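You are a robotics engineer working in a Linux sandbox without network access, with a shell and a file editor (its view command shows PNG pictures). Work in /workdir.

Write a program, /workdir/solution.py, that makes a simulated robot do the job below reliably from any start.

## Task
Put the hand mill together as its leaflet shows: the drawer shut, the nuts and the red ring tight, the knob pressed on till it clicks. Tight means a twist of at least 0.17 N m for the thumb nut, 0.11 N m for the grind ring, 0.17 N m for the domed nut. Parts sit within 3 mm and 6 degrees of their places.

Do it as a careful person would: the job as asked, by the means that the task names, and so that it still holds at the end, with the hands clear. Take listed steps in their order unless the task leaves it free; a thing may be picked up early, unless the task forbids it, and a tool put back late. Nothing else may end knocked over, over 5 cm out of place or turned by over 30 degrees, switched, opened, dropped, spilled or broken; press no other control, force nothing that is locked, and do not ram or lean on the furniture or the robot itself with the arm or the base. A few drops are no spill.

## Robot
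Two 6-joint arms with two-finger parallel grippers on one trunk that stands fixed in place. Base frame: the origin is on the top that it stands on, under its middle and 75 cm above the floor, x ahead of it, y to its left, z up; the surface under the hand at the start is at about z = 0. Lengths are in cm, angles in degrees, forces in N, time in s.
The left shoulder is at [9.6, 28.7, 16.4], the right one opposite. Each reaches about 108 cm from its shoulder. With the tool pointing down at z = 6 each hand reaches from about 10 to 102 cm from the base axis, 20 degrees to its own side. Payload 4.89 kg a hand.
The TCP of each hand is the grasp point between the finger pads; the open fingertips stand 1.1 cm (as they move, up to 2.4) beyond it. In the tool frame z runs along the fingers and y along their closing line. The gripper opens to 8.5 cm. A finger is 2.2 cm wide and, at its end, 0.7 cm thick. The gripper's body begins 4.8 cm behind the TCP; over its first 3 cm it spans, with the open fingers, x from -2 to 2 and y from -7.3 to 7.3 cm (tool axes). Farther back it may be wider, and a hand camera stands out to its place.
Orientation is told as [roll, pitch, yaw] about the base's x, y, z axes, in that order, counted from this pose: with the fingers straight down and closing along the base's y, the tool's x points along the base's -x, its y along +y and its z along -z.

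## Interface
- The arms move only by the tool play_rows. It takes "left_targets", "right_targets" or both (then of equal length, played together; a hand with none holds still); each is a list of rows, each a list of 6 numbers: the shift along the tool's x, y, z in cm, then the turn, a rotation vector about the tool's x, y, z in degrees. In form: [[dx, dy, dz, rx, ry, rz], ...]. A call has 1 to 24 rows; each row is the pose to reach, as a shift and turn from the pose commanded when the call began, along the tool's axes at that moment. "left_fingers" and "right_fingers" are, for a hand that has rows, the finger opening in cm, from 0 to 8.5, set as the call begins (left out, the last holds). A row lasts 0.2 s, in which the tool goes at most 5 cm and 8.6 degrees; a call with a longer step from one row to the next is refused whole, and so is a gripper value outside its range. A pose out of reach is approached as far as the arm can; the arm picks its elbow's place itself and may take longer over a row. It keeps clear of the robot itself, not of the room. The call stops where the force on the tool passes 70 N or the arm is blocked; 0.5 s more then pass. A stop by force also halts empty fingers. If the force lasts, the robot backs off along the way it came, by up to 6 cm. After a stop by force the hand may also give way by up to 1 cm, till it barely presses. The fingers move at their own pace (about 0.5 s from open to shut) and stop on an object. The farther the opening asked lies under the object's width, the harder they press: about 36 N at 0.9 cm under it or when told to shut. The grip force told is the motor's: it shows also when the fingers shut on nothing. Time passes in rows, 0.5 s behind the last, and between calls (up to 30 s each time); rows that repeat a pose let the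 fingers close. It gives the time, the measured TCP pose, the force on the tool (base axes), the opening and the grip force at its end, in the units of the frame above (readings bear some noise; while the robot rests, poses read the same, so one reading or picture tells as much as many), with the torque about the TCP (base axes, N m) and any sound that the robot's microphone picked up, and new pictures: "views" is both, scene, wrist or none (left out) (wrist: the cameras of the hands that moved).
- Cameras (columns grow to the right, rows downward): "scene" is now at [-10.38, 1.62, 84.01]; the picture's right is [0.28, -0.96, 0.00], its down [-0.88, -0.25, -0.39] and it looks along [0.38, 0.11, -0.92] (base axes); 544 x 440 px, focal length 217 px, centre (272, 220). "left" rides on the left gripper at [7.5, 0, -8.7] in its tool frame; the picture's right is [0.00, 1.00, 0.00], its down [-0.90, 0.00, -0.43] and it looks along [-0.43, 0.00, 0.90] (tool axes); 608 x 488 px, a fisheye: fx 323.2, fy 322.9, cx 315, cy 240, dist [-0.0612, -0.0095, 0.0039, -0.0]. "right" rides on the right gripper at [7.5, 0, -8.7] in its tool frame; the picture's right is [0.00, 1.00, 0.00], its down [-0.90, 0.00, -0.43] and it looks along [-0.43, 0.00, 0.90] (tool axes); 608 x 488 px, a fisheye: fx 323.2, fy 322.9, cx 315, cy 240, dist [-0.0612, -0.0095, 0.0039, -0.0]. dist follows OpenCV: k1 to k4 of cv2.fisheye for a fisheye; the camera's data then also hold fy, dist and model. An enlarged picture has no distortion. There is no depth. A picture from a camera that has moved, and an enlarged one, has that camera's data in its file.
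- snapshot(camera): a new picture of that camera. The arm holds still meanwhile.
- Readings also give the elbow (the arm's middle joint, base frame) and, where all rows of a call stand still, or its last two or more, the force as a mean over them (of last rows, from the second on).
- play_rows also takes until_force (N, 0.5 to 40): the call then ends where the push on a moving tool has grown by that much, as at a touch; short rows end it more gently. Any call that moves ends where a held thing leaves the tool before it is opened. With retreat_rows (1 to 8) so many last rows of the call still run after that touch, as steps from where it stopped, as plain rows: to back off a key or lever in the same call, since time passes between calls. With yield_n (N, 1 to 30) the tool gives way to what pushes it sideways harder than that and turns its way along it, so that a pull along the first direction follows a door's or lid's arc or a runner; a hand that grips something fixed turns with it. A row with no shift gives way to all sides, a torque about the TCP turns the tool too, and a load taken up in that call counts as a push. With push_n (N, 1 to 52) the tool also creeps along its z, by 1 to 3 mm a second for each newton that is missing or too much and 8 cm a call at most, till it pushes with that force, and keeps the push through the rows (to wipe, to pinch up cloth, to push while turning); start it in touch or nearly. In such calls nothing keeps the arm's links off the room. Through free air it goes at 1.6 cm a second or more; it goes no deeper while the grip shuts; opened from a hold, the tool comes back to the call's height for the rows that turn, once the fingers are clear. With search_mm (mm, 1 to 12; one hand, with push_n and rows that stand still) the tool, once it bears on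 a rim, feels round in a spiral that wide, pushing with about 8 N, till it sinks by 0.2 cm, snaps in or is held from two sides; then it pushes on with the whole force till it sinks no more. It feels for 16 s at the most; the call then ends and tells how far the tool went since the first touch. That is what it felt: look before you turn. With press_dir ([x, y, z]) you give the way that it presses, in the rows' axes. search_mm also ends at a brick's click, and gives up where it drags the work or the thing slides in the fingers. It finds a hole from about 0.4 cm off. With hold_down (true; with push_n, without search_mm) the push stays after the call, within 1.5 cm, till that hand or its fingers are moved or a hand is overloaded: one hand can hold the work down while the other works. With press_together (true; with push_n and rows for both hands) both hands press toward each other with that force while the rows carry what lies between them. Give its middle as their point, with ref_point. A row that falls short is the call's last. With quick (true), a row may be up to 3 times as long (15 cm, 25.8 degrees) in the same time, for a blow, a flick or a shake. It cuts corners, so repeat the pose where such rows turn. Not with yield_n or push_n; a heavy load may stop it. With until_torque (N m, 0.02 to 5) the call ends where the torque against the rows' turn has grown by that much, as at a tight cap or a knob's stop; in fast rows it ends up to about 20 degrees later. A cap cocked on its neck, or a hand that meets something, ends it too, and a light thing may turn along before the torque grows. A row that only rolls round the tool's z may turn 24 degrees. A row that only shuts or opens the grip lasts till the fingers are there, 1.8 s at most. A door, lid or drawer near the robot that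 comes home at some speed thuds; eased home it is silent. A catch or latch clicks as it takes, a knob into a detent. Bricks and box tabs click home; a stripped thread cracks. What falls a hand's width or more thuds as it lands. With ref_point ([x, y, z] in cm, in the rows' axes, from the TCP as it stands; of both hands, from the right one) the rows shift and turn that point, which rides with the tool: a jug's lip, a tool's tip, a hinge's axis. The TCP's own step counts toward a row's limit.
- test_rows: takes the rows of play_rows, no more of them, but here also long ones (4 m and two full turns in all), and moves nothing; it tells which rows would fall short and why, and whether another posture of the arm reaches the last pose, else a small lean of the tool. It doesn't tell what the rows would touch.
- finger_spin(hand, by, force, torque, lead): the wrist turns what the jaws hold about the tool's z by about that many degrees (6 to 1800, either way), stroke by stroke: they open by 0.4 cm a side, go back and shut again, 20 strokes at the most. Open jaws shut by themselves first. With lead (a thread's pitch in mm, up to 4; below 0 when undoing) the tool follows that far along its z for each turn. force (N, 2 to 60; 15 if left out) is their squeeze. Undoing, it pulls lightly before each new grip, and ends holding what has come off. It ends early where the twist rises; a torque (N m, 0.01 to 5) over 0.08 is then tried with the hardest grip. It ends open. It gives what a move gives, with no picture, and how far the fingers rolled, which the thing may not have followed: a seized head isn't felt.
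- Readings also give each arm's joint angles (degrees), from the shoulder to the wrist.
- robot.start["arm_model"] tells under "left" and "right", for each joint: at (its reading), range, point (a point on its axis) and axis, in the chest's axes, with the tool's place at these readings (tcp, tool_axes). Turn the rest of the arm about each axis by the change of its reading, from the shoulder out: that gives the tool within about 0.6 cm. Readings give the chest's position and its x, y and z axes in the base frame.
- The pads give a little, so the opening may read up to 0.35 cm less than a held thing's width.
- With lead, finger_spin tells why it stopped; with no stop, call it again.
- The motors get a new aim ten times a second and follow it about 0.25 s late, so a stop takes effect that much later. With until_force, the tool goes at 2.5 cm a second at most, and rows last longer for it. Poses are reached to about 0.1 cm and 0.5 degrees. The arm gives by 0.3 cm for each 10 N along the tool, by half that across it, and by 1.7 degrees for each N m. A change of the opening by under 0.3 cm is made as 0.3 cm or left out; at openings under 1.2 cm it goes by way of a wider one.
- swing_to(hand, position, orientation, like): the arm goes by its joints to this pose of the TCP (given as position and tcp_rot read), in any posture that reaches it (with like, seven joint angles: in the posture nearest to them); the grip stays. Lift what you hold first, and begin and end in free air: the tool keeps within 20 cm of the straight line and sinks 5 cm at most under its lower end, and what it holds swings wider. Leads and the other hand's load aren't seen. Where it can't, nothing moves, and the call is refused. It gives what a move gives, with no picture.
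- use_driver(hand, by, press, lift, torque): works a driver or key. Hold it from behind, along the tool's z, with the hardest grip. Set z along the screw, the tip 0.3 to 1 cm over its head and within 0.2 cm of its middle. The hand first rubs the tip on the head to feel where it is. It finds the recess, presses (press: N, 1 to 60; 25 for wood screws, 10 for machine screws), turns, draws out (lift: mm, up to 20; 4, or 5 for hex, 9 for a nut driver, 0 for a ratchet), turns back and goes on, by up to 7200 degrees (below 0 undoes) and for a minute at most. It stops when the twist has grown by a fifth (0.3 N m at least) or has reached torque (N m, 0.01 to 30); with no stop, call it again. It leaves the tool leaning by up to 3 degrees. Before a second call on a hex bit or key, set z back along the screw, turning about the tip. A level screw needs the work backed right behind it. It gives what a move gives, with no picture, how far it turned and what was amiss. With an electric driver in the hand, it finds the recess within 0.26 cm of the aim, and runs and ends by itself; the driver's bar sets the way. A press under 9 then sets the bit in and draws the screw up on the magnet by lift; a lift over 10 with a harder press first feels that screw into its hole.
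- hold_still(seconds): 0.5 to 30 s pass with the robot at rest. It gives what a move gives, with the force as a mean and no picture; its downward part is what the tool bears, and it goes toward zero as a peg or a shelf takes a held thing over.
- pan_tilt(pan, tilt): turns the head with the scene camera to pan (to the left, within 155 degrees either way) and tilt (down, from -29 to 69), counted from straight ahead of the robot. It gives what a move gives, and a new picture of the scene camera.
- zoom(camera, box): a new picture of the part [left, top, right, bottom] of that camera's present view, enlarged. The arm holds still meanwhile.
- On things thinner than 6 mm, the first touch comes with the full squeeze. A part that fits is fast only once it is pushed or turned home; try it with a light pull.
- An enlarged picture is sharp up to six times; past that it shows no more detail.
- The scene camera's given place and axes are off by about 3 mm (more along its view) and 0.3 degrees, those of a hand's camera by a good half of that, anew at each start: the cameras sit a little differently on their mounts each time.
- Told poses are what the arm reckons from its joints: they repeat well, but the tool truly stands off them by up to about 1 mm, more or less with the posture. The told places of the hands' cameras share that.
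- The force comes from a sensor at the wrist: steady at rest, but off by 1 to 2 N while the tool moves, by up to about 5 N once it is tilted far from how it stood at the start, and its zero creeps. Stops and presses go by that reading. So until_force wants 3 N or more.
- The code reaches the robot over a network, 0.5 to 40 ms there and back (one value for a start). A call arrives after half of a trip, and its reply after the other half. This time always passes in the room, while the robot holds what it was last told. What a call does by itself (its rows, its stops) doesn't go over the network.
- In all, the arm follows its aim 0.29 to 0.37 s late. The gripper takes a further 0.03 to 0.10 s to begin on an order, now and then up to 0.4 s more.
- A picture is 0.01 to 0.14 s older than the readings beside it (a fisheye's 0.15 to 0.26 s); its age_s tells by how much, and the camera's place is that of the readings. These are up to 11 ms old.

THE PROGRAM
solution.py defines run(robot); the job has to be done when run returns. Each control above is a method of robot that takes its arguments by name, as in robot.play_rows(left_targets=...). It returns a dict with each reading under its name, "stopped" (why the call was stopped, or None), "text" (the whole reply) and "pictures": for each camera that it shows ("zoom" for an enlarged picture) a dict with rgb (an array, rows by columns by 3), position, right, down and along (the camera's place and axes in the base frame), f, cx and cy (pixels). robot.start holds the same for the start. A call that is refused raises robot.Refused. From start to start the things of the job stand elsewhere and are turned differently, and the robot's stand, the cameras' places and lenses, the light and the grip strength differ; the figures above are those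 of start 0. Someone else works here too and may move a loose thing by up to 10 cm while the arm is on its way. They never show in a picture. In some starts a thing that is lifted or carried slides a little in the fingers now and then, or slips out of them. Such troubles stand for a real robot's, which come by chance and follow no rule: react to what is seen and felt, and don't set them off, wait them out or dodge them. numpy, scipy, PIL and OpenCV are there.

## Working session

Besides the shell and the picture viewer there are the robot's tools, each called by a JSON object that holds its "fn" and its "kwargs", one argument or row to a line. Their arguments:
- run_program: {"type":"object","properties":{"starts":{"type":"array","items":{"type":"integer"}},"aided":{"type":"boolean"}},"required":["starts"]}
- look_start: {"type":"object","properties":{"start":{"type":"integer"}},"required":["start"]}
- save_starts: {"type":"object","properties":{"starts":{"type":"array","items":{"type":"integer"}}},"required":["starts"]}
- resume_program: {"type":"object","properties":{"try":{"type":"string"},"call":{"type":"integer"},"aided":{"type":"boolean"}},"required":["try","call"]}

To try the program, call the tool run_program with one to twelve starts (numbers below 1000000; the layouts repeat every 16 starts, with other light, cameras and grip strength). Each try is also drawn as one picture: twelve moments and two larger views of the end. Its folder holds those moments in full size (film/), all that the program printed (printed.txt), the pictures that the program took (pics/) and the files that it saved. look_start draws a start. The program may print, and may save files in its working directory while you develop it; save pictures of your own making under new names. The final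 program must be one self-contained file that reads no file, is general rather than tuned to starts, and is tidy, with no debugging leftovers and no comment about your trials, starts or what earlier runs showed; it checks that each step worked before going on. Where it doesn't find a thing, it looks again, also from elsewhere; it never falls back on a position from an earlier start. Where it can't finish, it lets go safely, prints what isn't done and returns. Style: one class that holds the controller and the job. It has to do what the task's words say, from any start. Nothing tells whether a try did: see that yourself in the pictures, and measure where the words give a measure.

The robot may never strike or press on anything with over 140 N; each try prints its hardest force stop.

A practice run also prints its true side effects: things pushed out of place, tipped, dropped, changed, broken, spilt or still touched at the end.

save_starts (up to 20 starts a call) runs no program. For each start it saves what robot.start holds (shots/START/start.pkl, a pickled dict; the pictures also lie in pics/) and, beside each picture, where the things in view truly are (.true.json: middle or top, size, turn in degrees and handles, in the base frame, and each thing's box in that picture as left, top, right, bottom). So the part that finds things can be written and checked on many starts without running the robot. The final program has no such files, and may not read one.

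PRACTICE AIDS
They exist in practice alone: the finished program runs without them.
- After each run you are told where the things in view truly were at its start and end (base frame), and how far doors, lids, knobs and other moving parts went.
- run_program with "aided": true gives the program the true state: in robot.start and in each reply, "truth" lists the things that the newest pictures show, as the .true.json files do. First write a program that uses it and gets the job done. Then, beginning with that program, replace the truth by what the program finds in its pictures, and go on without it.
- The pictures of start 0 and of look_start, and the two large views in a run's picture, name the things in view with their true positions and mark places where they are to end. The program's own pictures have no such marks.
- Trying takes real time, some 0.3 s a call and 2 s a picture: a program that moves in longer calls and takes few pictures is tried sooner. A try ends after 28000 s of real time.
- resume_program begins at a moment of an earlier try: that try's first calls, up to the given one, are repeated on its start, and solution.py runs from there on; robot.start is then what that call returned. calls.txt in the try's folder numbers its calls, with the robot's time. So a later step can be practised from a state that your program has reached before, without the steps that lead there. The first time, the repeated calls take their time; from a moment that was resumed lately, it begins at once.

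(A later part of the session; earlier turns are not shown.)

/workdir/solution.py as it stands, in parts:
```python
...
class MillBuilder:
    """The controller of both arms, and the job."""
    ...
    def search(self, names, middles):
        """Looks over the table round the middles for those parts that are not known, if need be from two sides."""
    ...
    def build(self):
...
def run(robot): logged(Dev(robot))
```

```bash
cd /workdir && cat src/40_grip.py src/50_mount.py
```

```text
    # ---------------------------------------------------------------- taking hold
    def station(self, hand, poses, width, opening, obstacles, limit):
        """The best of these tool poses to come straight down to, and its cost, if that is under the limit."""
        joints = joints_for(hand, poses)
        costs = np.nan_to_num(strain(joints) + np.abs(joints[:, 5] - self.joints(hand)[5]) / 900, nan=np.inf)
        order = [k for k in np.argsort(costs) if costs[k] < limit]
        shut = frame((0, 0, fingertip(width) - fingertip(opening)))
        best, other = None, self.parked(OTHER[hand])[1]
        for k, room in zip(order, self.room(hand, joints_for(hand, poses[order] @ shut), opening, obstacles, None, other)):
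            if room > 0.11 and costs[k] < limit:
                above = [shifted(poses[k], up * Z) for up in (0.6, 1.3, 2.2, 3.5, 5, 6.5, 8, 10, 12.5)]
                room = self.room(hand, joints_for(hand, above), opening, obstacles, None, other).min()
                cost = costs[k] + 4 * max(0.45 - room, 0)
                if room > 0.11 and cost < limit:
                    best, limit = poses[k], cost
        return best, np.inf if best is None else limit

    def plan(self, thing, goals, steepest=180, hands=HANDS, worst=MAKESHIFT):
        """A grip that serves both to take the thing and to set it down at one of the goals, or None."""
        starts, options = thing.pose @ likenesses(thing.kind), []
        for grip in grips_of(thing.kind):
            if abs(grip.lean) <= steepest and grip.cost < worst:
                ends = [(poses @ grip.pose) for poses in (starts, goals)]
                ends = [poses[(poses[:, 2, 2] < -0.45)] for poses in ends]
                ends = [poses[(placed(poses, gripper_balls(round(grip.width, 1))[::3]) @ [0, 0, 1, -1]).min(1) > 0.1]
                        for poses in ends]
                if all(len(poses) for poses in ends):
                    options.append((grip.cost + sum(angle(poses[:, :3, 2], -Z).min() for poses in ends) / 70, grip, ends))
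        obstacles = self.obstacles(), self.obstacles([thing.name])
        best, lowest = None, np.inf
        for least, grip, ends in sorted(options, key=lambda option: option[0]):
            for hand, play in itertools.product(hands, (1.5, 0.7)):
                cost, found = least + (play < 1) * 0.7 + max(thing.pose[1, 3] * MIRROR[hand][1], 0) / 80, {}
                openings = min(grip.width + play, 8.5), min(grip.width + 0.7, 8.5)
                for end in (0, 1) if len(starts) < len(goals) else (1, 0):
                    if cost < lowest:
                        found[end], more = self.station(hand, ends[end], grip.width, openings[end], obstacles[end], lowest - cost)
                        cost += more
                if cost < lowest:
                    best, lowest = Record(hand=hand, grip=grip, take=found[0], put=found[1], opening=openings[0]), cost
            if least > lowest - 0.4:
                break
        return best

    def take(self, thing, plan):
        """Picks the thing up after a last look at it."""
        hand, grip = plan.hand, plan.grip
        self.park(OTHER[hand])
        self.travel(hand, shifted(plan.take, 6.5 * Z), plan.opening)
        view = self.picture(hand, carry(thing.pose, thing.form.corners))
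        give = (0.3, 0.3, 0.02, 0.1, 0.1, 0 if thing.kind in BANDS else 2)
        pose, share = self.fit(thing.form, thing.pose, [view], give, (0.3, 0.15, 0.08, 0.06), self.screens(thing.name))
        self.trace("last look", thing, [view], pose, share)
        goal, thing.pose = pose @ inverse(thing.pose) @ plan.take, pose
        trouble = "is not where it was"
        if share > 0.25:
            self.glide(hand, shifted(goal, (min(thing.form.size, 2.0) + 1.0) * Z), 2.0)
            trouble = "was met too early"
            if not (self.glide(hand, goal, 0.4, until_force=9) and gap(self.tool(hand), goal)[0] > 0.25):
                self.set_fingers(hand, 0)
                trouble = "was missed" if abs(self.opening(hand) - grip.width + 0.05) > min(0.35, grip.width / 2) else None
        if trouble:
            self.forget(thing)
            raise RuntimeError(f"the {thing.name} {trouble}")
        thing.grip, thing.pinch, thing.width, thing.home = inverse(grip.pose), grip.point, grip.width, goal @ inverse(grip.pose)
        thing.grip[:3, 3] += (carry(inverse(self.tool(hand)) @ goal, carry(thing.grip, grip.point))
                              - carry(thing.grip, grip.point)) * [1, 0, 1]
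        self.load[hand], thing.fitted = thing, False
        shaft = [shifted(self.aim[hand], up * Z) for up in (1.5, 2.7, 4, 5.2, 6.5)]
        room = self.room(hand, joints_for(hand, shaft, slack=4), grip.width, self.obstacles(), self.carried(hand), self.body(OTHER[hand]))
        top = shaft[np.cumprod(room > min(room[0], 0.3) - 0.1).sum() - 1]
        self.way_out[hand] = top[:3, 3]
        if self.play(hand, [*line(self.aim[hand], shaft[0], 0.5), *line(shaft[0], top, 1.5), top]):
            raise RuntimeError(f"the {thing.name} did not come up")
        self.check_hold(hand)

    def holds(self, hand):
        return self.load[hand] is not None and self.opening(hand) > self.load[hand].width / 2

    def check_hold(self, hand):
        """Looks how the thing sits in the fingers."""
        thing = self.load[hand]
        view = self.picture(hand, carry(self.tool(hand) @ thing.grip, thing.form.corners))
        give = (0.2, 0.02, 0.05, 0.1, 0.3 if thing.form.size < 2 else 2, 0 if thing.kind in BANDS else 0.5)
        if thing.kind in ("case", "drawer"):
            give = (0.2, 0.1, 0.1, 3, 3, 2)
        pose, share = self.fit(thing.form, view.tool @ thing.grip, [view], give, (0.3, 0.2, 0.1, 0.06, 0.05),
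                               axes=view.tool[:3, :3], about=thing.pinch)
        self.trace("in hand", thing, [view], pose, share, view.tool @ thing.grip, view.tool)
        if share < 0.2 or not self.holds(hand):
            raise RuntimeError(f"the {thing.name} has slipped")
        thing.grip = inverse(view.tool) @ pose

    def let_go(self, hand, play=0.7):
        thing = self.load[hand]
        thing.pose, thing.grip, self.load[hand] = self.tool(hand) @ thing.grip, None, None
        self.set_fingers(hand, self.opening(hand) + play)

    def lower(self, hand, goal):
        """Takes the held part down through the goal till it meets something. Returns how far it stays above it."""
        thing = self.load[hand]
        for force in (4, 5, 6):
            self.glide(hand, shifted(goal, -0.9 * Z) @ inverse(thing.grip), 0.2, until_force=force)
            self.call("hold_still", seconds=0.5)
            if not self.holds(hand):
                raise RuntimeError(f"the {thing.name} has slipped")
            left = (self.tool(hand) @ thing.grip)[2, 3] - goal[2, 3]
            self.brief(hand, f"lowered {thing.name} {left:.2f}")
            if left < 0.2:
                break
        return left

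    def set_down(self, hand, pose):
        """Sets the hand's load on the table at about this pose, lets go and draws back."""
        self.travel(hand, shifted(pose, 1.5 * Z) @ inverse(self.load[hand].grip))
        self.lower(hand, pose)
        self.let_go(hand)
        self.nudge(hand, 6 * Z, 1.5)
        self.way_out[hand] = None

    # ---------------------------------------------------------------- setting parts aside
    def standing(self, without):
        """The ground plan of the mast and of all else that stands on the table, as points."""
        points = np.vstack([self.obstacles(without).data, MAST[0, :3] + 6 * heading(np.arange(0, 360, 15))])
        return np.unique((points[points[:, 2] < 15] * [1, 1, 0] / 0.7).round(), axis=0) * 0.7

    def work_places(self, step):
        """Points of the table within easy reach, clear of the arms' shoulders."""
        places = grid_round((self.foot() - 18, self.things["board"].pose[1, 3] + 18), (18, 32), step)
        return places[(np.linalg.norm(places[:, None, :2] - BASES[:, :2], axis=-1).min(1) > 30) & (places[:, 0] > 15)]

    def plan_aside(self, thing):
        """A plan that sets a part upright on a free, handy place, or else on its side as a step toward that."""
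        places, tilted = self.work_places(2.0), tilt_of(thing.pose) > 5
        free = np.minimum(cKDTree(self.standing([thing.name])).query(places)[0], bay_gaps(self.bay, places).min(0))
        costs = (np.linalg.norm(places - thing.pose[:3, 3], axis=1) / 12 + np.abs(places[:, 0] - 35) / 8
                 - 2 * np.minimum(free - thing.form.size, 4))
        places = thinned(places[np.argsort(costs)[:25 if tilted else 12]], 5)[0]

        def goals(tilt, places=places, yaws=range(0, 360, 20)):
            return np.array([resting(thing.kind, tilt * Y, yaw, place) @ frame(turn=spin * Z)
                             for place in places for yaw in yaws for spin in (0, 180)[:1 + (tilt > 0)]])

        def righting(thing):
            return self.plan(thing, goals(0), worst=np.inf) or tilted and self.plan(thing, goals(20))
        if (plan := righting(thing)) or thing.kind not in BANDS or tilt_of(thing.pose) < 70:
            return plan
        for place, yaw in itertools.product(places, range(0, 360, 45)):
            sides = goals(90, [place], [yaw])
            if (plan := self.plan(thing, sides)) and righting(new_thing(thing.name, sides[0])):
                return plan
        return tilt_of(thing.pose) > 115 and self.plan(thing, goals(180))

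    def shift(self, thing, plan):
        """Carries a thing to another place on the table, and sees how it has come to stand."""
        self.say("shift", thing.name, plan.hand, plan.grip.lean, show(plan.take), show(plan.put))
        self.take(thing, plan)
        self.set_down(plan.hand, plan.put @ inverse(plan.grip.pose))
        if thing.name == "case":
            self.find_mill(plan.hand, self.aim[plan.hand], carry(thing.pose, DECK * Z))
        else:
            self.forget(thing)
            self.find(thing.name, [thing.pose])

    def ready(self, name, planner):
        """The part, and the planner's plan for it. A part that lies tilted or awkwardly is first set aside."""
        for _ in range(4):
            thing = self.located(name)
            if plan := planner(thing):
                return thing, plan
            plan = None if name == "spindle" else self.plan_aside(thing)
            if plan is None:
                self.forget(thing)
                raise RuntimeError(f"there is no way to take the {name}")
            self.shift(thing, plan)
        raise RuntimeError(f"there is no way to bring the {name} to the mill")

    # ---------------------------------------------------------------- bringing parts to the mill
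    def seats(self, name):
        """The poses, in the case's axes, in which the part may come to rest on the mill."""
        x, height, above, _ = PLACES[name]
        yaw = self.crank_yaw if name in ("crank", "knob") else 0
        return frame(turn=yaw * Z) @ frame((x, 0, height + above)) @ likenesses(kind_of(name))

    def plan_seat(self, thing, hands=HANDS):
        """A plan to take the part to its place on the mill, or None. Only the spindle is taken however it lies."""
        if tilt_of(thing.pose) > 5 and thing.name != "spindle":
            return None
        steepest = 0 if thing.kind in (*THREADS, "knob") else 180
        goals = self.things["case"].pose @ self.seats(thing.name)
        return self.plan(thing, goals, steepest, hands) or self.plan(thing, goals)

    def find_mill(self, hand, near, key):
        """Looks at the mill from about this tool pose, so that the key point shows, and corrects the mill's pose."""
        case, load = self.things["case"], self.load[hand]
        marks = np.vstack([key + 0.7 * heading(np.arange(0, 360, 45)),
                           carry(case.pose, [(x, y, DECK) for x in (-6.4, 0, 6.4) for y in (-6.4, 0, 6.4)]),
                           carry(case.pose, [(x, 0, POST_TIP) for x in (-POST, POST)])])
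        obstacles, other, best, lowest = self.obstacles(), self.body(OTHER[hand]), None, np.inf
        for up, back in itertools.product((0, 3, 6, 10, 15), (0, 3, 6, 9, -3, -6, -9)):
            pose = shifted(near, up * Z - back * unit(near[:3, 0] * [1, 1, 0]))
            view = Record(**{**vars(self.lens[hand]), "pose": pose @ HAND_CAMERA})
            view.balls = placed(pose, gripper_balls(round(self.opening(hand), 1))[:-8])
            seen = self.in_sight(view, marks, [(load.form, pose @ load.grip, 0.3)] if load else [])
            cost = 3 * (1 - seen[:8].mean()) + 2 * (1 - seen[8:].mean()) + (up + abs(back)) / 25
            if cost < lowest and self.room(hand, joints_for(hand, [pose]), self.opening(hand), obstacles,
                                           self.carried(hand), other)[0] > 0.8:
                best, lowest = pose, cost
        if best is None:
            raise RuntimeError(f"the {hand} hand has no place to see the mill from")
        self.travel(hand, best)
        self.fit_mill(self.picture(hand, marks))

    def fit_mill(self, view):
        """Corrects the poses of the mill and of the spindle in it by a picture."""
        case = self.things["case"]
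        pose, share = self.fit(case.form, flat(case.pose), [view], (0.5, 0.5, 0.03, 0.03, 0.03, 2),
                               (0.9, 0.6, 0.35, 0.2, 0.12, 0.08, 0.06), self.screens("case"))
        self.trace("mill", case, [view], pose, share)
        if share < 0.25:
            self.forget(case)
            raise RuntimeError("the mill is not where it was")
        self.move_case(pose)
        spindle = self.things.get("spindle")
        if spindle and spindle.fitted:
            pose, share = self.fit(spindle.form, spindle.pose, [view], (0.03, 0.03, 0.02, 1.5, 1.5, 0),
                                   (0.6, 0.4, 0.25, 0.15, 0.08, 0.06), self.screens("spindle"), about=0.5 * Z)
            self.trace("tip", spindle, [view], pose, share)
            if share > 0.3:
                spindle.pose = pose

    def find_crank(self, hand):
        """Looks which way the crank points."""
        crank, case = self.things["crank"], self.things["case"]
        view = self.picture(hand, carry(crank.pose, crank.form.corners))
        poses = [turned(crank.pose, yaw * Z, crank.pose[:3, 3]) for yaw in range(-20, 21)]
        pose = max(poses, key=lambda pose: self.agreement(crank.form, pose, [view], self.screens("crank"), 0.08)[0])
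        pose, share = self.fit(crank.form, pose, [view], (0.05, 0.05, 0.05, 0.3, 0.5, 3), (0.3, 0.2, 0.1, 0.06), self.screens("crank"))
        self.trace("crank", crank, [view], pose, share)
        if share < 0.25:
            raise RuntimeError("the crank is not where it was")
        crank.pose, self.crank_yaw = pose, wrap(yaw_of(pose) - yaw_of(case.pose))

    def feel(self, hand):
        """Lets the held part feel round for its hole."""
        self.play(hand, [self.aim[hand]] * 2, push_n=8, search_mm=3, press_dir=[float(v) for v in -self.aim[hand][2, :3]])
        self.brief(hand, "felt")

    def bring(self, name, hands=HANDS):
        """Takes the part and lowers it onto its place on the mill. Returns the hand, which still holds it."""
        thing, plan = self.ready(name, functools.partial(self.plan_seat, hands=hands))
        case, (_, _, above, entry) = self.things["case"], PLACES[name]
        hand, seat = plan.hand, inverse(case.pose) @ plan.put @ inverse(plan.grip.pose)
        self.say("plan", name, hand, "lean", plan.grip.lean, "cost", plan.grip.cost, show(plan.take), show(plan.put))
        self.take(thing, plan)
        for _ in range(3):
            top = shifted(case.pose @ seat, (entry - seat[2, 3]) * Z)
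            self.find_mill(hand, shifted(top, 2 * Z) @ inverse(thing.grip), top[:3, 3])
            self.check_hold(hand)
            goal = case.pose @ seat
            if name == "knob":
                self.find_crank(hand)
                goal[:2, 3] = carry(self.things["crank"].pose, (CRANK_ARM, 0, 2))[:2]
            top = shifted(goal, (entry + 0.4 - seat[2, 3]) * Z)
            if entry == SPINDLE_TIP:
                top[:2, 3] = carry(self.things["spindle"].pose, 12.8 * Z)[:2]
            self.travel(hand, shifted(top, Z) @ inverse(thing.grip))
            self.glide(hand, top @ inverse(thing.grip), 0.5)
            left = self.lower(hand, goal)
            if left > 0.28:
                self.feel(hand)
                left = self.lower(hand, goal)
            if -(0.9 if name == "knob" else 0.3 if thing.kind in THREADS else 0.3 + above) < left < 0.28:
                return hand
            self.back_out(hand)
        raise RuntimeError(f"the {name} does not go onto its place")

    def leave(self, hand, height):
        """Lets go of the part, which then sits at this height on the mill, and draws back."""
        thing = self.load[hand]
        self.let_go(hand)
        thing.pose, thing.fitted = flat(thing.pose, height), True
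        self.back_out(hand)

    def put_on(self, name):
        self.leave(self.bring(name), PLACES[name][1])

    # ---------------------------------------------------------------- the drawer
    def pusher(self, y):
        """The pose in which the corner of the shut fingers stands at this y before the case, at the drawer's knob."""
        case = self.things["case"].pose
        return hand_pose(carry(case, (0, y, FLOOR + 1.8)), yaw_of(case) + 90, -20) @ frame((1.05, 0, -2.3))

    def pushing_hand(self):
        """A hand that has room to push the drawer shut, or None."""
        for hand in sorted(HANDS, key=self.is_parked):
            joints = joints_for(hand, [self.pusher(y) for y in (-14, -11, -8)])
            if self.room(hand, joints, 0, self.obstacles(["drawer"]), None, self.parked(OTHER[hand])[1]).min() > 0.3:
                return hand
        return None

    def plan_drawer(self, drawer):
        """A plan to take the drawer and slide it into the case, or None."""
        case = self.things["case"].pose
        plan = self.plan(drawer, case @ frame((0, -5.2, FLOOR + 0.12))[None])
        if plan:
            joints = joints_for(plan.hand, [shifted(plan.put, -back * case[:3, 1]) for back in (3.4, 6.8)])
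            if self.room(plan.hand, joints, 0.4, self.obstacles(["drawer"]), None, self.parked(OTHER[plan.hand])[1]).min() > 0.3:
                return plan
        return None

    def insert_drawer(self):
        """Carries the drawer by a side wall as far into the case as the fingers allow."""
        drawer, plan = self.ready("drawer", self.plan_drawer)
        hand, case = plan.hand, self.things["case"]
        self.say("plan drawer", hand, "lean", plan.grip.lean, show(plan.take), show(plan.put))

        def at(y, up=0):
            return case.pose @ frame((0, y, FLOOR + 0.12 + up)) @ inverse(drawer.grip)
        self.take(drawer, plan)
        for _ in range(3):
            self.find_mill(hand, at(-12, 8), carry(case.pose, (0, -6.4, DECK)))
            self.travel(hand, at(-12))
            self.check_hold(hand)
            self.glide(hand, at(-12))
            for _ in range(4):
                self.glide(hand, at(-5.2), 0.3, until_force=4)
                self.brief(hand, "drawer in")
                self.fit_mill(self.picture(hand, carry(case.pose, case.form.corners)))
                if gap(self.tool(hand), at(-5.2))[0] < 0.4 and self.holds(hand):
                    self.let_go(hand, 1.2)
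                    drawer.fitted = True
                    self.nudge(hand, 10 * Z, 2)
                    self.way_out[hand] = None
                    return
            self.back_out(hand)
        raise RuntimeError("the drawer does not go into the case")

    def drawer_gap(self, hand):
        """Looks how far the drawer stands out of its shut place."""
        drawer, case = self.things["drawer"], self.things["case"]
        self.find_mill(hand, shifted(self.pusher(-14), 6 * Z), carry(case.pose, (0, -6.4, 3)))
        poses = [case.pose @ DRAWER_SHUT @ frame(-out * Y) for out in np.arange(0, 6.5, 0.1)]
        view = self.picture(hand, carry(case.pose, [(x, y, z) for x in (-6, 6) for y in (-13, -5) for z in (0, 6)]))
        scores = [self.agreement(drawer.form, pose, [view], self.screens("drawer"), 0.05)[0] for pose in poses]
        self.trace("drawer gap", drawer, [view], poses[np.argmax(scores)], max(scores))
        drawer.pose = poses[np.argmax(scores)]
        return np.argmax(scores) * 0.1

    def shut_drawer(self):
        """Pushes the drawer by its knob till it is seen to be shut."""
        hand = self.pushing_hand()
        if hand is None:
            raise RuntimeError("there is no room to push the drawer")
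        self.park(OTHER[hand])
        for _ in range(3):
            out = self.drawer_gap(hand)
            if out < 0.15:
                return
            self.travel(hand, self.pusher(-8.5 - out), 0)
            self.glide(hand, self.pusher(-7.6), 0.3, until_force=8)
            self.glide(hand, self.pusher(-6.75), 0.1, until_force=8)
            self.brief(hand, "pushed")
            self.things["drawer"].pose = self.things["case"].pose @ DRAWER_SHUT
            self.back_out(hand)
        raise RuntimeError("the drawer does not shut")
```

```bash
cd /workdir && cat src/55_screw.py src/60_job.py
```

```text
    # ---------------------------------------------------------------- threads
    def roll(self, hand, degrees, step, fingers=None, wait=0, **options):
        """Turns the tool about its own axis, clockwise from above, after the fingers have had so many rows."""
        start, count = self.aim[hand], int(abs(degrees) / step) + 1
        turns = [start @ frame(turn=degrees * (k + 1) / count * Z) for k in range(count)]
        return self.play(hand, [start] * wait + turns, fingers, **options)

    def twist(self, hand):
        return self.now[hand + "_ft_torque"][2]

    def sweep(self, hand, name, other):
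        """The widest stroke that the hand can make on a threaded part, with the other arm's balls where they are:
        the yaw at which it begins and its span; or None."""
        kind, yaws = kind_of(name), np.arange(0, 360, 10)
        place = carry(self.things["case"].pose, (PLACES[name][0], 0, PLACES[name][1] + 0.5 + fingertip(BANDS[kind][1])))
        joints = joints_for(hand, [hand_pose(place, yaw) for yaw in yaws])
        free = self.room(hand, joints, BANDS[kind][1] + 0.8, self.obstacles([name, "crank"]), None, other) > 0.25
        for half in range(8, 2, -1):
            fits = np.all([np.roll(free, k) for k in range(-half, half + 1)], 0)
            if fits.any():
                return yaws[fits][np.abs(joints[fits, 5]).argmin()] + 10 * half, 20 * half
        return None

    def screw(self, hand, thing, start, span):
        """Runs a part that rests on its thread down to its seat, stroke by stroke, and tightens it."""
        (pitch, tight), (_, seat, above, _) = THREADS[thing.kind], PLACES[thing.name]
        width, height, turned_by = BANDS[thing.kind][1], thing.pose[2, 3], 0
        expected = max(height - seat, 0) / pitch * 360
        first = hand_pose(thing.pose[:3, 3] + (0.5 + fingertip(width)) * Z, start)
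        self.travel(hand, shifted(first, 2.5 * Z), width + 0.8)
        self.glide(hand, first, 0.8)
        while turned_by < expected + 900:
            top = self.aim[hand]
            stopped = self.roll(hand, span, 9 if turned_by + span > expected - 200 else 23, 0, 3, until_torque=0.08)
            if self.opening(hand) < width - 0.4:
                self.forget(thing)
                raise RuntimeError(f"the {thing.name} has left its thread")
            done = turn_of(inverse(top) @ self.aim[hand])[2]
            turned_by += done
            self.brief(hand, f"stroke {turned_by:.0f}")
            self.roll(hand, -done, 23, width + 0.8, 3 if stopped else 2)
            thing.pose[2, 3] = max(height - turned_by / 360 * pitch, seat)
            if stopped and (felt := self.tighten(hand, width, span, tight)):
                self.say("tight", thing.name, turned_by / 360, felt)
                if turned_by < expected - 540:
                    self.undo(hand, thing, span, turned_by + 360)
                    raise RuntimeError(f"the {thing.name} has jammed on its thread")
                thing.pose[2, 3] = seat
                self.back_out(hand)
                return
            if height - thing.pose[2, 3] - (first[2, 3] - self.aim[hand][2, 3]) > 0.1:
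                self.glide(hand, shifted(first, (thing.pose[2, 3] - height) * Z))
        thing.fitted, thing.pose[2, 3] = False, seat + above
        raise RuntimeError(f"the {thing.name} does not take its thread")

    def tighten(self, hand, width, span, tight):
        """Turns on in small steps till the twist is well over what counts as tight, then opens and turns back.
        Returns the greatest twist felt if that was enough."""
        top, zero, felt = self.aim[hand], self.twist(hand), [0.0]
        self.set_fingers(hand, 0)
        while 4 * len(felt) < min(span, 64) and max(felt) < tight + 0.07 and (len(felt) < 7 or max(felt) > 0.05):
            self.roll(hand, 4, 5)
            felt.append(self.twist(hand) - zero)
        self.say("felt", np.array(felt), zero)
        self.roll(hand, -turn_of(inverse(top) @ self.aim[hand])[2], 23, width + 0.8, 4)
        return max(felt) if max(felt) > tight + 0.025 else None

    def undo(self, hand, thing, span, degrees):
        """Unscrews a part, which then lies loose on its thread."""
        for _ in range(int(degrees / span) + 1):
            self.roll(hand, span, 23, BANDS[thing.kind][1] + 0.8, 2)
            self.roll(hand, -span, 12, 0, 3)
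        thing.fitted, thing.pose[2, 3] = False, sum(PLACES[thing.name][1:3])

    def start_thread(self, name, hands):
        """Sets the part on its thread unless it is there, and has one of these hands see where it sits."""
        case, (x, seat, above, entry) = self.things["case"], PLACES[name]
        if not (name in self.things and self.things[name].fitted):
            hand = self.bring(name, hands)
            self.leave(hand, seat + above)
            if hand in hands:
                return hand
        hand, thing = hands[0], self.things[name]
        self.park(OTHER[hand])
        start, span = self.sweep(hand, name, self.body(OTHER[hand]))
        self.find_mill(hand, hand_pose(carry(case.pose, (x, 0, entry + 5)), start - span / 2), carry(case.pose, (x, 0, entry)))
        thing.pose = case.pose @ frame((x, 0, thing.pose[2, 3]))
        return hand

    def screwing_hands(self, name):
        return [hand for hand in HANDS if self.sweep(hand, name, self.parked(OTHER[hand])[1])]

    def fasten(self, name):
        """Puts a thumb nut or the ring on and screws it tight."""
        hands = self.screwing_hands(name)
        if not hands:
            raise RuntimeError(f"there is no room to turn the {name}")
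        hand = self.start_thread(name, hands)
        self.screw(hand, self.things[name], *self.sweep(hand, name, self.parked(OTHER[hand])[1]))

    # ---------------------------------------------------------------- the crank, its nut and its knob
    def cages(self, crank_yaw):
        """The ways for one hand to keep the crank from turning, its fingers on both sides of the crank's end,
        while the other turns the domed nut; the roomiest first."""
        case, obstacles, ways = self.things["case"].pose, self.obstacles(["crank", "dome"]), []
        yaw = yaw_of(case) + crank_yaw
        end = carry(case, PLACES["crank"][1] * Z) + 7.6 * heading(yaw)
        for hand, lean in itertools.product(HANDS, (-60, 60, -45, -75, 75, 90, -90)):
            pose = hand_pose(end, yaw + 180 * (lean < 0), lean) @ frame((1.0 - fingertip(2.6)) * Z)
            joints = joints_for(OTHER[hand], [pose, pose @ frame(-5 * Z)])
            if self.room(OTHER[hand], joints, 2.6, obstacles).min() > 0.8 and strain(joints).max() < 1.2:
                arm = np.vstack([placed(pose, gripper_balls(2.6)), arm_at(OTHER[hand], joints[0])[1]])
                if stroke := self.sweep(hand, "dome", arm):
                    cost = strain(joints[0]) + (160 - stroke[1]) / 60 + abs(abs(lean) - 60) / 60
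                    ways.append(Record(hand=hand, pose=pose, stroke=stroke, cost=cost))
        return sorted(ways, key=lambda way: way.cost)

    def choose_crank_yaw(self):
        """Picks a direction for the crank in which it can be held; over a corner of the case if possible,
        so that the push on the knob does not tip the mill. Returns whether there is one."""
        options = [(way.cost + abs(yaw) / 180 + 1.5 * (yaw % 90 == 0), yaw)
                   for yaw in range(-135, 181, 45) for way in self.cages(yaw)[:1]]
        self.crank_yaw = min(options, default=(0, 0))[1]
        return bool(options)

    def square_spindle(self):
        """Turns the spindle's square to suit the crank, by shutting the fingers on it."""
        case = self.things["case"]
        for hand in sorted(HANDS, key=self.is_parked):
            place = carry(case.pose, (PLACES["spindle"][1] + 11.05 + fingertip(0.7)) * Z)
            poses = np.array([hand_pose(place, yaw_of(case.pose) + self.crank_yaw + yaw) for yaw in range(0, 360, 90)])
            pose, _ = self.station(hand, poses, 0.7, 2.0, self.obstacles(["collar"]), np.inf)
            if pose is not None:
                self.park(OTHER[hand])
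                pose = inverse(case.pose) @ pose
                self.find_mill(hand, shifted(case.pose @ pose, 5 * Z), carry(case.pose, SPINDLE_TIP * Z))
                self.travel(hand, shifted(case.pose @ pose, 3 * Z), 2.0)
                self.glide(hand, case.pose @ pose, 1.0)
                for turn in (0, 25, -25):
                    self.roll(hand, turn, 8, 0, 3)
                    self.roll(hand, -turn, 8)
                    flats = self.opening(hand) < 0.8
                    self.brief(hand, "square")
                    self.set_fingers(hand, 2.0)
                    if flats:
                        self.back_out(hand)
                        return
        raise RuntimeError("the spindle's square cannot be set")

    def fit_crank(self):
        self.choose_crank_yaw()
        self.say("crank yaw", self.crank_yaw)
        self.square_spindle()
        self.put_on("crank")

    def fasten_dome(self):
        """Screws the domed nut tight while the other hand keeps the crank from turning."""
        ways = self.cages(self.crank_yaw)
        if not ways:
            raise RuntimeError("there is no room to hold the crank")
        hand = self.start_thread("dome", [ways[0].hand])
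        holder, dome = OTHER[hand], self.things["dome"]
        for way in self.cages(self.crank_yaw):
            if way.hand == hand:
                self.travel(hand, hand_pose(dome.pose[:3, 3] + 6 * Z, way.stroke[0] - way.stroke[1] / 2))
                if self.travel(holder, way.pose @ frame(-5 * Z), 2.6, needed=False):
                    if self.glide(holder, way.pose, 1.0, until_force=8):
                        raise RuntimeError("the fingers met the crank")
                    self.screw(hand, dome, *way.stroke)
                    self.back_out(holder)
                    self.park(holder)
                    return
        raise RuntimeError("the other hand does not get to the crank")

    def press_knob(self):
        """Sets the knob on the crank's pin and presses till it clicks."""
        hand = self.bring("knob")
        self.heard, zero = "", self.force(hand)[2]
        for _ in range(25):
            self.nudge(hand, -0.12 * Z)
            self.brief(hand, "press")
            if self.heard or self.force(hand)[2] - zero > 32:
                break
        if not any(sound in self.heard for sound in ("snap", "click")):
            raise RuntimeError("the knob does not click")
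        knob = self.load[hand]
        self.nudge(hand, (PLACES["knob"][1] - 0.5 - (self.tool(hand) @ knob.grip)[2, 3]) * Z, 0.2)
        self.leave(hand, PLACES["knob"][1])

    def turn_crank(self):
        """Turns the crank by its knob to lie along the bridge, as the leaflet draws it."""
        case, crank, knob = (self.things[name] for name in ("case", "crank", "knob"))
        width, obstacles = BANDS["knob"][1] + 0.35, self.obstacles(["crank", "knob"])

        def arc(side):
            count = int(abs(self.crank_yaw) / 6) + 2
            return [hand_pose(carry(case.pose, CRANK_ARM * heading(yaw) + (18.2 + fingertip(width)) * Z), yaw_of(case.pose) + yaw + side)
                    for yaw in np.linspace(self.crank_yaw, -np.sign(self.crank_yaw) * 1.3, count)]
        for hand, side in itertools.product(sorted(HANDS, key=self.is_parked), (0, 180)):
            joints = joints_for(hand, arc(side))
            if self.room(hand, joints, width, obstacles, None, self.parked(OTHER[hand])[1]).min() > 0.5 and np.ptp(joints[:, 5]) < 200:
                self.park(OTHER[hand])
                self.travel(hand, shifted(arc(side)[0], 3.5 * Z), width + 1.2)
                self.glide(hand, arc(side)[0], 0.8, until_force=8)
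                self.set_fingers(hand, width)
                self.play(hand, [*arc(side), arc(side)[-1]])
                self.set_fingers(hand, width + 1.2)
                self.nudge(hand, 5 * Z, 1.5)
                for thing in (crank, knob):
                    thing.pose = turned(thing.pose, -self.crank_yaw * Z, case.pose[:3, 3])
                self.crank_yaw, self.way_out[hand] = 0, None
                return

    # ---------------------------------------------------------------- a place for the mill
    def blockers(self, poses):
        """For each loose part: whether it is in the way of the case at these poses, or of the drawer's lane."""
        moved, blockers = np.abs(poses - self.things["case"].pose).max((1, 2)) > 0, {}
        for name in filter(self.things.__contains__, CLARITY):
            thing = self.things[name]
            beside, before = bay_gaps(poses, carry(thing.pose, load_balls(thing.kind)[:, :3])).min(-1)
            blockers[name] = moved & (beside < 1.3) | (before < 1.0) & (name != "drawer")
        return blockers

    def case_spots(self):
        """Poses in which the case could be worked on, the handiest first; as a rule that is where it stands."""
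        case = self.things["case"].pose
        poses = np.array([case, *(frame(place, (yaw_of(case) + yaw) * Z)
                                  for place in self.work_places(1.5) for yaw in range(0, 360, 15))])
        fixed = self.standing(["case", *CLARITY])
        beside, before = np.hstack([bay_gaps(part, fixed).min(-1) for part in np.array_split(poses, 50)])
        changes = np.linalg.norm((poses - case)[:, :2, [0, 3]], axis=1) @ (0.8, 1 / 30)
        costs = (np.linalg.norm(poses[:, :2, 3] - (36, 8), axis=1) / 6 + changes + sum(self.blockers(poses).values())
                 - np.minimum(beside, 4) / 4 - np.minimum(before, 3) / 4)
        costs[0], beside[0] = -np.inf, np.inf
        shoulders = np.linalg.norm(poses[:, None, :2, 3] - BASES[:, :2], axis=-1).min(1)
        costs[(beside < 1.3) | (before < 0.7) | (shoulders < 26)] = np.inf
        while costs.min() < np.inf:
            best = costs.argmin()
            yield poses[best] if best else case
            costs[np.abs(poses - poses[best])[:, :2, [0, 3]].max(1) @ (8, 1) < 4.5] = np.inf

    def imagine(self, thing, plan):
        """Supposes that the plan, if there is one, has been carried out."""
        if plan:
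            thing.pose = plan.put @ inverse(plan.grip.pose)
        return plan

    def hitches(self):
        """Goes through the job in thought, and names each step for which there would be no room."""
        if not (self.pushing_hand() and self.choose_crank_yaw()):
            yield from ("drawer", "dome")
        for name in filter(self.things.__contains__, ["drawer", *PLACES]):
            thing, planner = self.things[name], self.plan_drawer if name == "drawer" else self.plan_seat
            if not (planner(thing) or self.imagine(thing, self.plan_aside(thing)) and (tilt_of(thing.pose) > 5 or planner(thing))):
                yield name
            thing.pose = self.bay @ (DRAWER_SHUT if name == "drawer" else self.seats(name)[0])
            if thing.kind in THREADS and not self.screwing_hands(name):
                yield name

    def rehearse(self, pose, most):
        """The moves that clear the way and bring the case to the pose, and how many hitches would remain."""
        real, self.things = self.things, {name: Record(**vars(thing)) for name, thing in self.things.items()}
        self.bay, case = pose, self.things["case"]
        moves = [(name, self.imagine(self.things[name], self.plan_aside(self.things[name])))
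                 for name, blocks in self.blockers(pose[None]).items() if blocks[0]]
        if pose is not case.pose:
            moves.append(("case", self.imagine(case, self.plan(case, pose[None], 0))))
        hitches = list(itertools.islice(self.hitches(), most)) if all(plan for _, plan in moves) else [None] * most
        self.say("spot", show(pose), [(name, bool(plan)) for name, plan in moves], hitches[:3])
        self.things, self.bay = real, None
        return moves, len(hitches)

    def make_room(self):
        """Finds a place for the mill with room for every step, and moves what has to be moved for that."""
        for name in ("drawer", *self.last_seen):
            self.located(name)
        best, fewest = None, 4
        for pose in itertools.islice(self.case_spots(), 14):
            moves, hitches = self.rehearse(pose, fewest)
            if hitches < fewest:
                best, fewest = moves, hitches
            if not fewest:
                break
        if best is None:
            raise RuntimeError("there is no room to work on the mill")
        for name, plan in best:
            self.shift(self.things[name], plan)
        self.bay = self.things["case"].pose
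        if best:
            self.search_table()

    def regain_mill(self):
        """Finds the mill again after it has been moved."""
        views, case = self.overview(15, 66), self.things["case"]
        mill = {name: self.things.pop(name) for name, thing in list(self.things.items()) if thing.fitted}
        poses = self.candidates("case", views, [self.last_seen.pop("case")], 14)
        self.things.update(mill)
        for pose in poses[:1]:
            self.move_case(frame(pose[:3, 3], (yaw_of(case.pose) + wrap(yaw_of(pose) - yaw_of(case.pose), 90)) * Z))

    # ---------------------------------------------------------------- the job
    def recover(self):
        """Backs both hands out of the work, and sets down what they still hold."""
        for hand in HANDS:
            thing, self.aim[hand] = self.load[hand], self.tool(hand)
            if thing:
                self.set_fingers(hand, 0)
            if thing and not self.holds(hand):
                self.let_go(hand)
                self.forget(thing)
            elif not thing and self.way_out[hand] is not None:
                self.set_fingers(hand, self.opening(hand) + 0.8)
            self.back_out(hand)
        for hand, thing in self.load.items():
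            if thing:
                self.set_down(hand, thing.home)
                self.forget(thing)
        if "case" in self.last_seen:
            self.regain_mill()

    def attempt(self, step, *arguments):
        """Does a step, recovering from what goes wrong and trying again. Returns the last trouble if it never works."""
        trouble = None
        for _ in range(5):
            try:
                if trouble:
                    self.recover()
                step(*arguments)
                return None
            except (RuntimeError, self.robot.Refused) as error:
                trouble = error
                print(f"trying again: {trouble}")
        return trouble

    def build(self):
        steps = [("find the workplace", self.find_workplace), ("find the parts", self.search_table),
                 ("make room", self.make_room), ("put the drawer in", self.insert_drawer), ("shut the drawer", self.shut_drawer),
                 *((f"put the {name} in", self.put_on, name) for name in ("spindle", "cone", "burr", "hopper", "bridge")),
                 *((f"screw the {name} tight", self.fasten, name) for name in ("first nut", "second nut", "ring")),
                 *((f"put the {name} on", self.put_on, name) for name in ("spring", "collar")),
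                 ("put the crank on", self.fit_crank), ("screw the domed nut tight", self.fasten_dome),
                 ("press the knob on", self.press_knob), ("set the crank along the bridge", self.turn_crank),
                 ("see that the drawer is shut", self.shut_drawer)]
        for number, (_, *step) in enumerate(steps):
            if self.skip(number, steps[number][0]): continue
            if trouble := self.attempt(*step):
                print(f"Stopped because {trouble}. Not done: {'; '.join(step[0] for step in steps[number:])}.")
                self.attempt(self.recover)
                break
        else:
            print("The hand mill is put together.")
        for hand in HANDS:
            self.attempt(self.park, hand)
```

```bash
cd /workdir && cat dev/tail.py dev/e8.py dev/build.sh dev/why.sh dev/log.sh dev/dbg.py dev/off.py
```

```text
# ======================= development only
import sys, os, pickle, json, time, traceback
sys.path.insert(0, "/workdir/dev")
np.set_printoptions(suppress=True, linewidth=200, precision=2)
KIND = {"mill case": "case", "grounds drawer": "drawer", "mill spindle": "spindle", "cone burr": "cone", "ring burr": "burr", "bean hopper": "hopper", "bearing bridge": "bridge", "mill spring": "spring", "mill crank": "crank", "thumb nut": "nut", "grind ring": "ring", "domed nut": "dome", "crank knob": "knob", "spring collar": "collar", "mill parts board": "board"}
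def truth_pose(t):
    k = KIND[t["name"]]; yaw = t["yaw"]
    p = frame(turn=yaw * Z); p[:3, 3] = np.array(t["centre"]) - p[:3, :3] @ SHAPES[k].middle
    p[2, 3] = t["foot_top_z"][0]
    return p
def show(pose):
    return f"[{pose[0,3]:.2f} {pose[1,3]:.2f} {pose[2,3]:.2f} y{yaw_of(pose):.1f} t{angle(pose[:3,2],Z):.1f}]"
class Dev(MillBuilder):
    count = 0; shots = 0; t0 = time.time()
    def call(self, control, **a):
        r = MillBuilder.call(self, control, **a); self.count += 1
        if "truth" in r and r.get("pictures"): self.truth = r["truth"]
        if r["stopped"] and "as was asked" not in r["stopped"]: print("  STOP", self.count, control, r["stopped"][:200])
        for l in r["text"].splitlines():
            if l.startswith("heard") or "out of reach" in l or "short" in l: print("  NOTE", self.count, l[:200])
        return r
    def say(self, *a): print(f"#{self.count} {self.now['time_s']:.0f}s/{time.time()-self.t0:.0f}", *a, flush=True)
    def brief(self, h, tag=""):
        r = self.now
        extra = [l for l in r["text"].split("\n") if not l.startswith(("left_", "right_", "chest", "head", "time_s")) and "joints allow" not in l]
        self.say(tag, r[h + "_position"], r[h + "_tcp_rot"], "F", r[h + "_ft_force"], "T", r[h + "_ft_torque"], "o", r[h + "_opening"], r[h + "_grasp_force"], *extra)
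    def draw(self, view, items, tag):
        im = (255 * np.clip(view.rgb / 255 * 1.2, 0, 1) ** .8).astype(np.uint8)
        for form, pose, screens in items:
            P, _ = self.outline(form, pose, view, screens)
            for u, v in project(view, P) - .5: cv2.circle(im, (int(u * 16), int(v * 16)), 18, (0, 255, 0), -1, cv2.LINE_AA, 4)
        self.shots += 1; os.makedirs("dbg", exist_ok=True)
        cv2.imwrite(f"dbg/{self.shots:03d}_{self.count}_{tag.replace(' ', '_')}.jpg", im[:, :, ::-1])
    def trace(self, tag, thing, views, pose, share, before=None, axes=np.eye(4), form=None):
        before = thing.pose if before is None else before
        self.say(tag, thing.name, show(pose), f"share {share:.2f} moved", (pose[:3, 3] - before[:3, 3]) @ axes[:3, :3], turn_of(pose @ inverse(before)) @ axes[:3, :3], self.nearest_truth(thing.kind, pose))
        for v in views: self.draw(v, [(form or thing.form, pose, self.screens(thing.name))], tag + " " + thing.name)
        self.keep(tag + " " + thing.name, views, name=thing.name, pose=pose, before=before, truth=getattr(self, "truth", None))
    def tell(self, *names, camera="scene"):
        self.call("snapshot", camera=camera)
        for t in self.truth:
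            if KIND.get(t["name"]) in names: print("     truth", KIND[t["name"]], t["centre"], t["yaw"], t["tilt"], t["foot_top_z"])
    def seed(self, start):
        T = json.load(open(f"/workdir/dev/truth/{start % 16}.json")); walls = []
        for t in T:
            k = KIND.get(t["name"])
            if k:
                n = k if k != "nut" else "second nut" if "first nut" in self.things else "first nut"
                self.things[n] = new_thing(n, truth_pose(t))
            if t["name"] == "hand mill leaflet": self.things["leaflet"] = new_thing("leaflet", resting("leaflet", tilts_of("leaflet")[0], t["yaw"] + 90, (t["centre"][0] - 2.0, t["centre"][1], 0)))
        self.fence()
    def keep(self, tag, views, **more):
        self.shots += 1; os.makedirs("dbg", exist_ok=True)
        if KEEP: pickle.dump(dict(tag=tag, views=[Record(**{**vars(v), "layers": {}}) for v in views], things={n: t.pose for n, t in self.things.items() if t.grip is None}, **more), open(f"dbg/{self.shots:03d}_{tag.replace(' ', '_')}.pkl", "wb"))
    def nearest_truth(self, kind, pose):
        c = carry(pose, SHAPES[kind].middle); T = [t for t in getattr(self, "truth", []) if KIND.get(t["name"]) == kind]
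        if not T: return ""
        t = min(T, key=lambda t: np.linalg.norm(t["centre"] - c)); return f"| true err {np.array(t['centre']) - c} yaw {t['yaw']:.0f} tilt {t['tilt']}"
    def judge(self, name, views, guess, f):
        self.say("judge", name, len(views), views[0].camera[0], show(f.pose), f"score {f.score:.2f} lead {f.lead:.2f} colour {f.colour:.2f}", self.nearest_truth(kind_of(name), f.pose))
        for v in views[-2 if len(views) == 2 else -1:]: self.draw(v, [(SHAPES[kind_of(name)], f.pose, self.screens(name))], "judge " + name)
        self.keep("judge " + name, views, name=name, guess=guess, found=f, truth=getattr(self, "truth", None))
    first = 0; last = 99
    def skip(self, number, what):
        if not self.first <= number <= self.last: return True
        self.save(str(number)); self.say("STEP", number, what)
    def save(self, tag):
        state = {k: v for k, v in self.__dict__.items() if k not in ("robot", "now", "truth", "first", "last", "t0")}; state["lens"] = {k: Record(**{**vars(v), "layers": {}}) for k, v in self.lens.items()}
        pickle.dump(state, open(f"state_{tag}.pkl", "wb"))
    def restore(self, path):
        self.__dict__.update(pickle.load(open("/workdir/runs/" + path, "rb")))
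        for t in self.things.values(): t.form = SHAPES[t.kind]
        for h in HANDS: self.aim[h] = between(self.tool(h), self.aim[h], 1.0) if gap(self.tool(h), self.aim[h])[0] < .15 else self.tool(h)
def revive(robot, path):
    if "pictures" not in robot.start or len(robot.start["pictures"]) < 3: robot.start["pictures"] = {}
    if "left_position" not in robot.start: robot.start.update(robot.hold_still(seconds=0.5)); robot.start["pictures"] = {}
    b = Dev(robot); b.restore(path); return b
def which(robot):
    T = [t for t in robot.start["truth"] if t["name"] in KIND]
    for s in range(16):
        U = json.load(open(f"/workdir/dev/truth/{s}.json"))
        if all(any(u["name"] == t["name"] and np.abs(np.subtract(u["centre"], t["centre"])).max() < .35 for u in U) for t in T): return s
KEEP = True
def logged(b):
    out, sys.stdout = sys.stdout, open("log.txt", "w")
    try: b.build()
    except Exception: traceback.print_exc(file=sys.stdout)
    b.say("END"); sys.stdout.close(); sys.stdout = out
    print("".join(l[:110].rstrip() + "\n" for l in open("log.txt") if l.startswith(("trying", "Stopped", "The hand", "Traceback")) or "Error" in l)[-900:])
def run(robot): logged(Dev(robot))
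#!/bin/bash
# dev/build.sh exp.py : development build with the given run script
cd /workdir; cat src/[0-8]*.py dev/tail.py $1 > solution.py; python -c "import ast;ast.parse(open('solution.py').read())"
#!/bin/bash
# dev/why.sh RUN BEFORE [MAX] [AFTER]: context of the troubles
f=$(ls -d /workdir/runs/$1*)/log.txt
grep -v "stroke\| press \| tip \| candidates " $f | sed -E 's/ +/ /g; s/true err //; s/; the commanded pose.*//; s/play_rows stopped in //; s/\[ /[/g; s/ \]/]/g; s/ [0-9]+s\/[0-9]+ / /; s/stopped in row ([0-9]+) \([a-z]+ hand\): the force on the tool changed by as much as was asked/touch\1/' | grep -B ${2:-5} -A ${4:-0} -m ${3:-20} "^trying" | cut -c1-${5:-200}
#!/bin/bash
# dev/log.sh RUN PATTERN_FROM N : compact log
f=$(ls -d /workdir/runs/$1*)/log.txt
grep -v "stroke\| press \| tip " $f | sed -E 's/ +/ /g; s/moved \[[^]]*\] \[[^]]*\] //; s/true err //; s/; the commanded pose.*//; s/play_rows stopped in //; s/\[ /[/g; s/ \]/]/g' | grep -A ${3:-40} -m1 -- "${2:-.}" | cut -c1-${4:-170}
"""python dev/dbg.py run pattern... : contact sheet of the debug pictures"""
import sys,glob,cv2,os; sys.path.insert(0,'/workdir/dev')
from sheet import sheet
run=glob.glob('/workdir/runs/'+sys.argv[1]+'*')[0]
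fs=sorted({f for p in sys.argv[2:] or [''] for f in glob.glob(f'{run}/dbg/*{p}*.jpg')})
n=len(fs); cols=min(n,3 if n<7 else 4 if n<13 else 6)
sheet([cv2.imread(f)[:,:,::-1] for f in fs],[os.path.basename(f)[:-4] for f in fs],'/workdir/pics/a.png',cols=cols,w=min(480,1500//cols),ratio=1); print(n)
"""offline access to the program's code"""
import glob,sys; sys.path.insert(0,'/workdir/dev')
exec("".join(open(f).read() for f in sorted(glob.glob('/workdir/src/[0-8]*.py')))+open('/workdir/dev/tail.py').read())
from sheet import sheet
def blank(cls=None):
    b=object.__new__(cls or Dev); b.things={}; b.load=dict.fromkeys(HANDS); b.walls=np.zeros((0,3)); b.mount={c:np.eye(4) for c in (*HANDS,'scene')}; b.now={'time_s':0}; return b
b=blank()
def drawn(view,items,gain=1.25,r=18):
    im=(255*np.clip(view.rgb/255*gain,0,1)**.8).astype(np.uint8)
    for form,pose in items:
        for u,v in project(view,b.outline(form,pose,view)[0])-.5: cv2.circle(im,(int(u*16),int(v*16)),r,(0,255,0),-1,cv2.LINE_AA,4)
    return im
```

```bash
cd /workdir && cat > dev/final.py <<'EOF'
"""builds the final solution.py"""
import glob,re,ast
text="".join(open(f).read() for f in sorted(glob.glob('/workdir/src/[0-8]*.py')))
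rows=[r for r in text.splitlines() if not re.search(r"self\.(trace|say|brief|judge|keep|skip)\(|# dev$",r)]
text="\n".join(rows).rstrip()+"\n\n\ndef run(robot):\n    MillBuilder(robot).build()\n"
ast.parse(text)
open('/workdir/solution.py','w').write(text)
print(len(text.splitlines()),"lines; longest",max(map(len,text.splitlines())), "over 120:",sum(len(r)>120 for r in text.splitlines()))
EOF
python dev/final.py; python -m pyflakes solution.py 2>&1 | head; cat dev/mock.py dev/ed.py dev/t20.py dev/t19.py dev/two.sh; ls runs | tail -15
```

```text
1945 lines; longest 138 over 120: 43
python3.13: No module named pyflakes
"""kinematic stand-in for the robot, for planning tests"""
import pickle, numpy as np
from scipy.spatial.transform import Rotation
class Mock:
    class Refused(Exception): pass
    def __init__(s, ns, start=0):
        s.ns = ns; s.start = pickle.load(open(f"/workdir/shots/{start % 16}/start.pkl", "rb")); s.now = dict(s.start); s.now.pop("pictures")
        s.pose = {h: ns["frame"](s.now[h + "_position"], Rotation.from_euler("xyz", s.now[h + "_tcp_rot"], degrees=True).as_matrix() * [-1, 1, -1]) for h in ("left", "right")}
        s.width = {h: 0 for h in s.pose}; s.log = []
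    def put(s, h, P):
        s.pose[h] = P; j = s.ns["joints_for"](h, [P])[0]
        s.now[h + "_position"] = P[:3, 3].round(2); s.now[h + "_tcp_rot"] = Rotation.from_matrix(P[:3, :3] * [-1, 1, -1]).as_euler("xyz", degrees=True).round(2)
        if np.isfinite(j).all(): s.now[h + "_joint angles"] = np.insert(j, 2, 0)
        else: print("   MOCK: out of joint range", h, P[:3, 3])
    def reply(s, **k): return {**s.now, "stopped": None, "text": "", **k}
    def play_rows(s, **a):
        for h in s.pose:
            rows = a.get(h + "_targets")
            if rows:
                assert 1 <= len(rows) <= 24
                P0 = prev = s.pose[h]
                for r in rows:
                    P = P0 @ s.ns["frame"](r[:3], r[3:]); d, t = s.ns["gap"](prev, P)
                    assert d <= 5 and (t <= 8.6 or t <= 24 and d < 1e-4), (d, t)
                    prev = P; s.log.append((h, P, s.now[h + "_opening"]))
                s.put(h, P); s.now["time_s"] += .5 + .2 * len(rows)
                if a.get(h + "_fingers") is not None: s.now[h + "_opening"] = max(a[h + "_fingers"], s.width[h])
        return s.reply()
    def hold_still(s, seconds): s.now["time_s"] += seconds + .5; return s.reply()
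    def shot(s, camera):
        p = dict(s.start["pictures"][camera])
        if camera != "scene":
            P = s.pose[camera] @ s.ns["HAND_CAMERA"]; p.update(right=P[:3, 0], down=P[:3, 1], along=P[:3, 2], position=P[:3, 3])
        return p
    def snapshot(s, camera): return s.reply(pictures={camera: s.shot(camera)})
    def zoom(s, camera, box): return s.reply(pictures={"zoom": s.shot(camera)})
    def pan_tilt(s, pan, tilt): return s.snapshot("scene")
def sub(path, old, new, count=1):
    path='/workdir/'+path; s=open(path).read(); assert s.count(old)>=1,(path,old); open(path,'w').write(s.replace(old,new,count))
def cut(path, start, end, new):
    path='/workdir/'+path; s=open(path).read(); a=s.index(start); b=s.index(end,a) if end else len(s); open(path,'w').write(s[:a]+new+s[b:])
exec("".join(open(f).read() for f in sorted(__import__('glob').glob('/workdir/src/[0-8]*.py')))+open('/workdir/dev/tail.py').read())
from mock import Mock
for s in [int(x) for x in sys.argv[2:]][int(sys.argv[1])::2] or range(int(sys.argv[1]),16,2):
  for trial in range(1):
    m=Mock(globals(),s); b=Dev(m); b.trace=lambda *a:None; t0=time.time()
    for h in HANDS: b.park(h)
    b.seed(s); b.things={n:t for n,t in b.things.items() if n in('case','board','leaflet')}; b.right_edge=np.inf; b.fence()
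    b.fit=lambda f,p,*a,**k:(p,1); b.agreement=lambda *a:[1]; b.say=lambda *a:None
    P=b.picture
    def pic(h,p=None): print("   ",h,b.joints(h).round(0),show(b.tool(h))); return P(h,p)
    b.picture=pic
    print('L',s)
    try:
        for h in HANDS: b.calibrate(h)
        for h in HANDS: b.park(h)
    except RuntimeError as e: print(e)
exec("".join(open(f).read() for f in sorted(__import__('glob').glob('/workdir/src/[0-8]*.py')))+open('/workdir/dev/tail.py').read())
from mock import Mock
s=int(sys.argv[1])
m=Mock(globals(),s); b=Dev(m)
for h in HANDS: b.park(h)
b.seed(s)
for t in json.load(open(f'/workdir/dev/truth/{s}.json')):
    k=KIND.get(t['name'])
    if k and t['tilt']>3 and k!='collar':
        n=min((x for x in b.things.values() if x.kind==k),key=lambda x:np.linalg.norm(x.pose[:3,3]-t['centre'])); n.pose=resting(k,t['tilt']*X,t['yaw']+180*(s==14),(*t['centre'][:2],t['foot_top_z'][0]))
b.bay=b.things['case'].pose; b.choose_crank_yaw(); print(b.crank_yaw)
def sp(p): return p and (p.hand,p.grip.lean,round(p.grip.cost,2),show(p.take),show(p.put@inverse(p.grip.pose)))
for name in sys.argv[2:]:
    d=b.things[name]
    for k in range(3):
        t0=time.time(); p=b.plan_seat(d); print(name,show(d.pose),'seat',sp(p),f"{time.time()-t0:.1f}s")
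        if p: break
        t0=time.time(); p=b.imagine(d,b.plan_aside(d)); print('   aside',sp(p),f"{time.time()-t0:.1f}s")
        if not p: break
    if d.kind in THREADS: print(b.screwing_hands(name))
#!/bin/bash
export OMP_NUM_THREADS=1 OPENBLAS_NUM_THREADS=1; cd /workdir; f=$1; shift; python $f 0 "$@" > /tmp/o0 2>&1 & python $f 1 "$@" > /tmp/o1 2>&1; wait; cat /tmp/o0 /tmp/o1
037_start12
038_start12
039_start8
040_start65
040_start66
040_start67
040_start68
040_start69
040_start70
040_start71
040_start73
040_start74
040_start76
040_start77
040_start78
```

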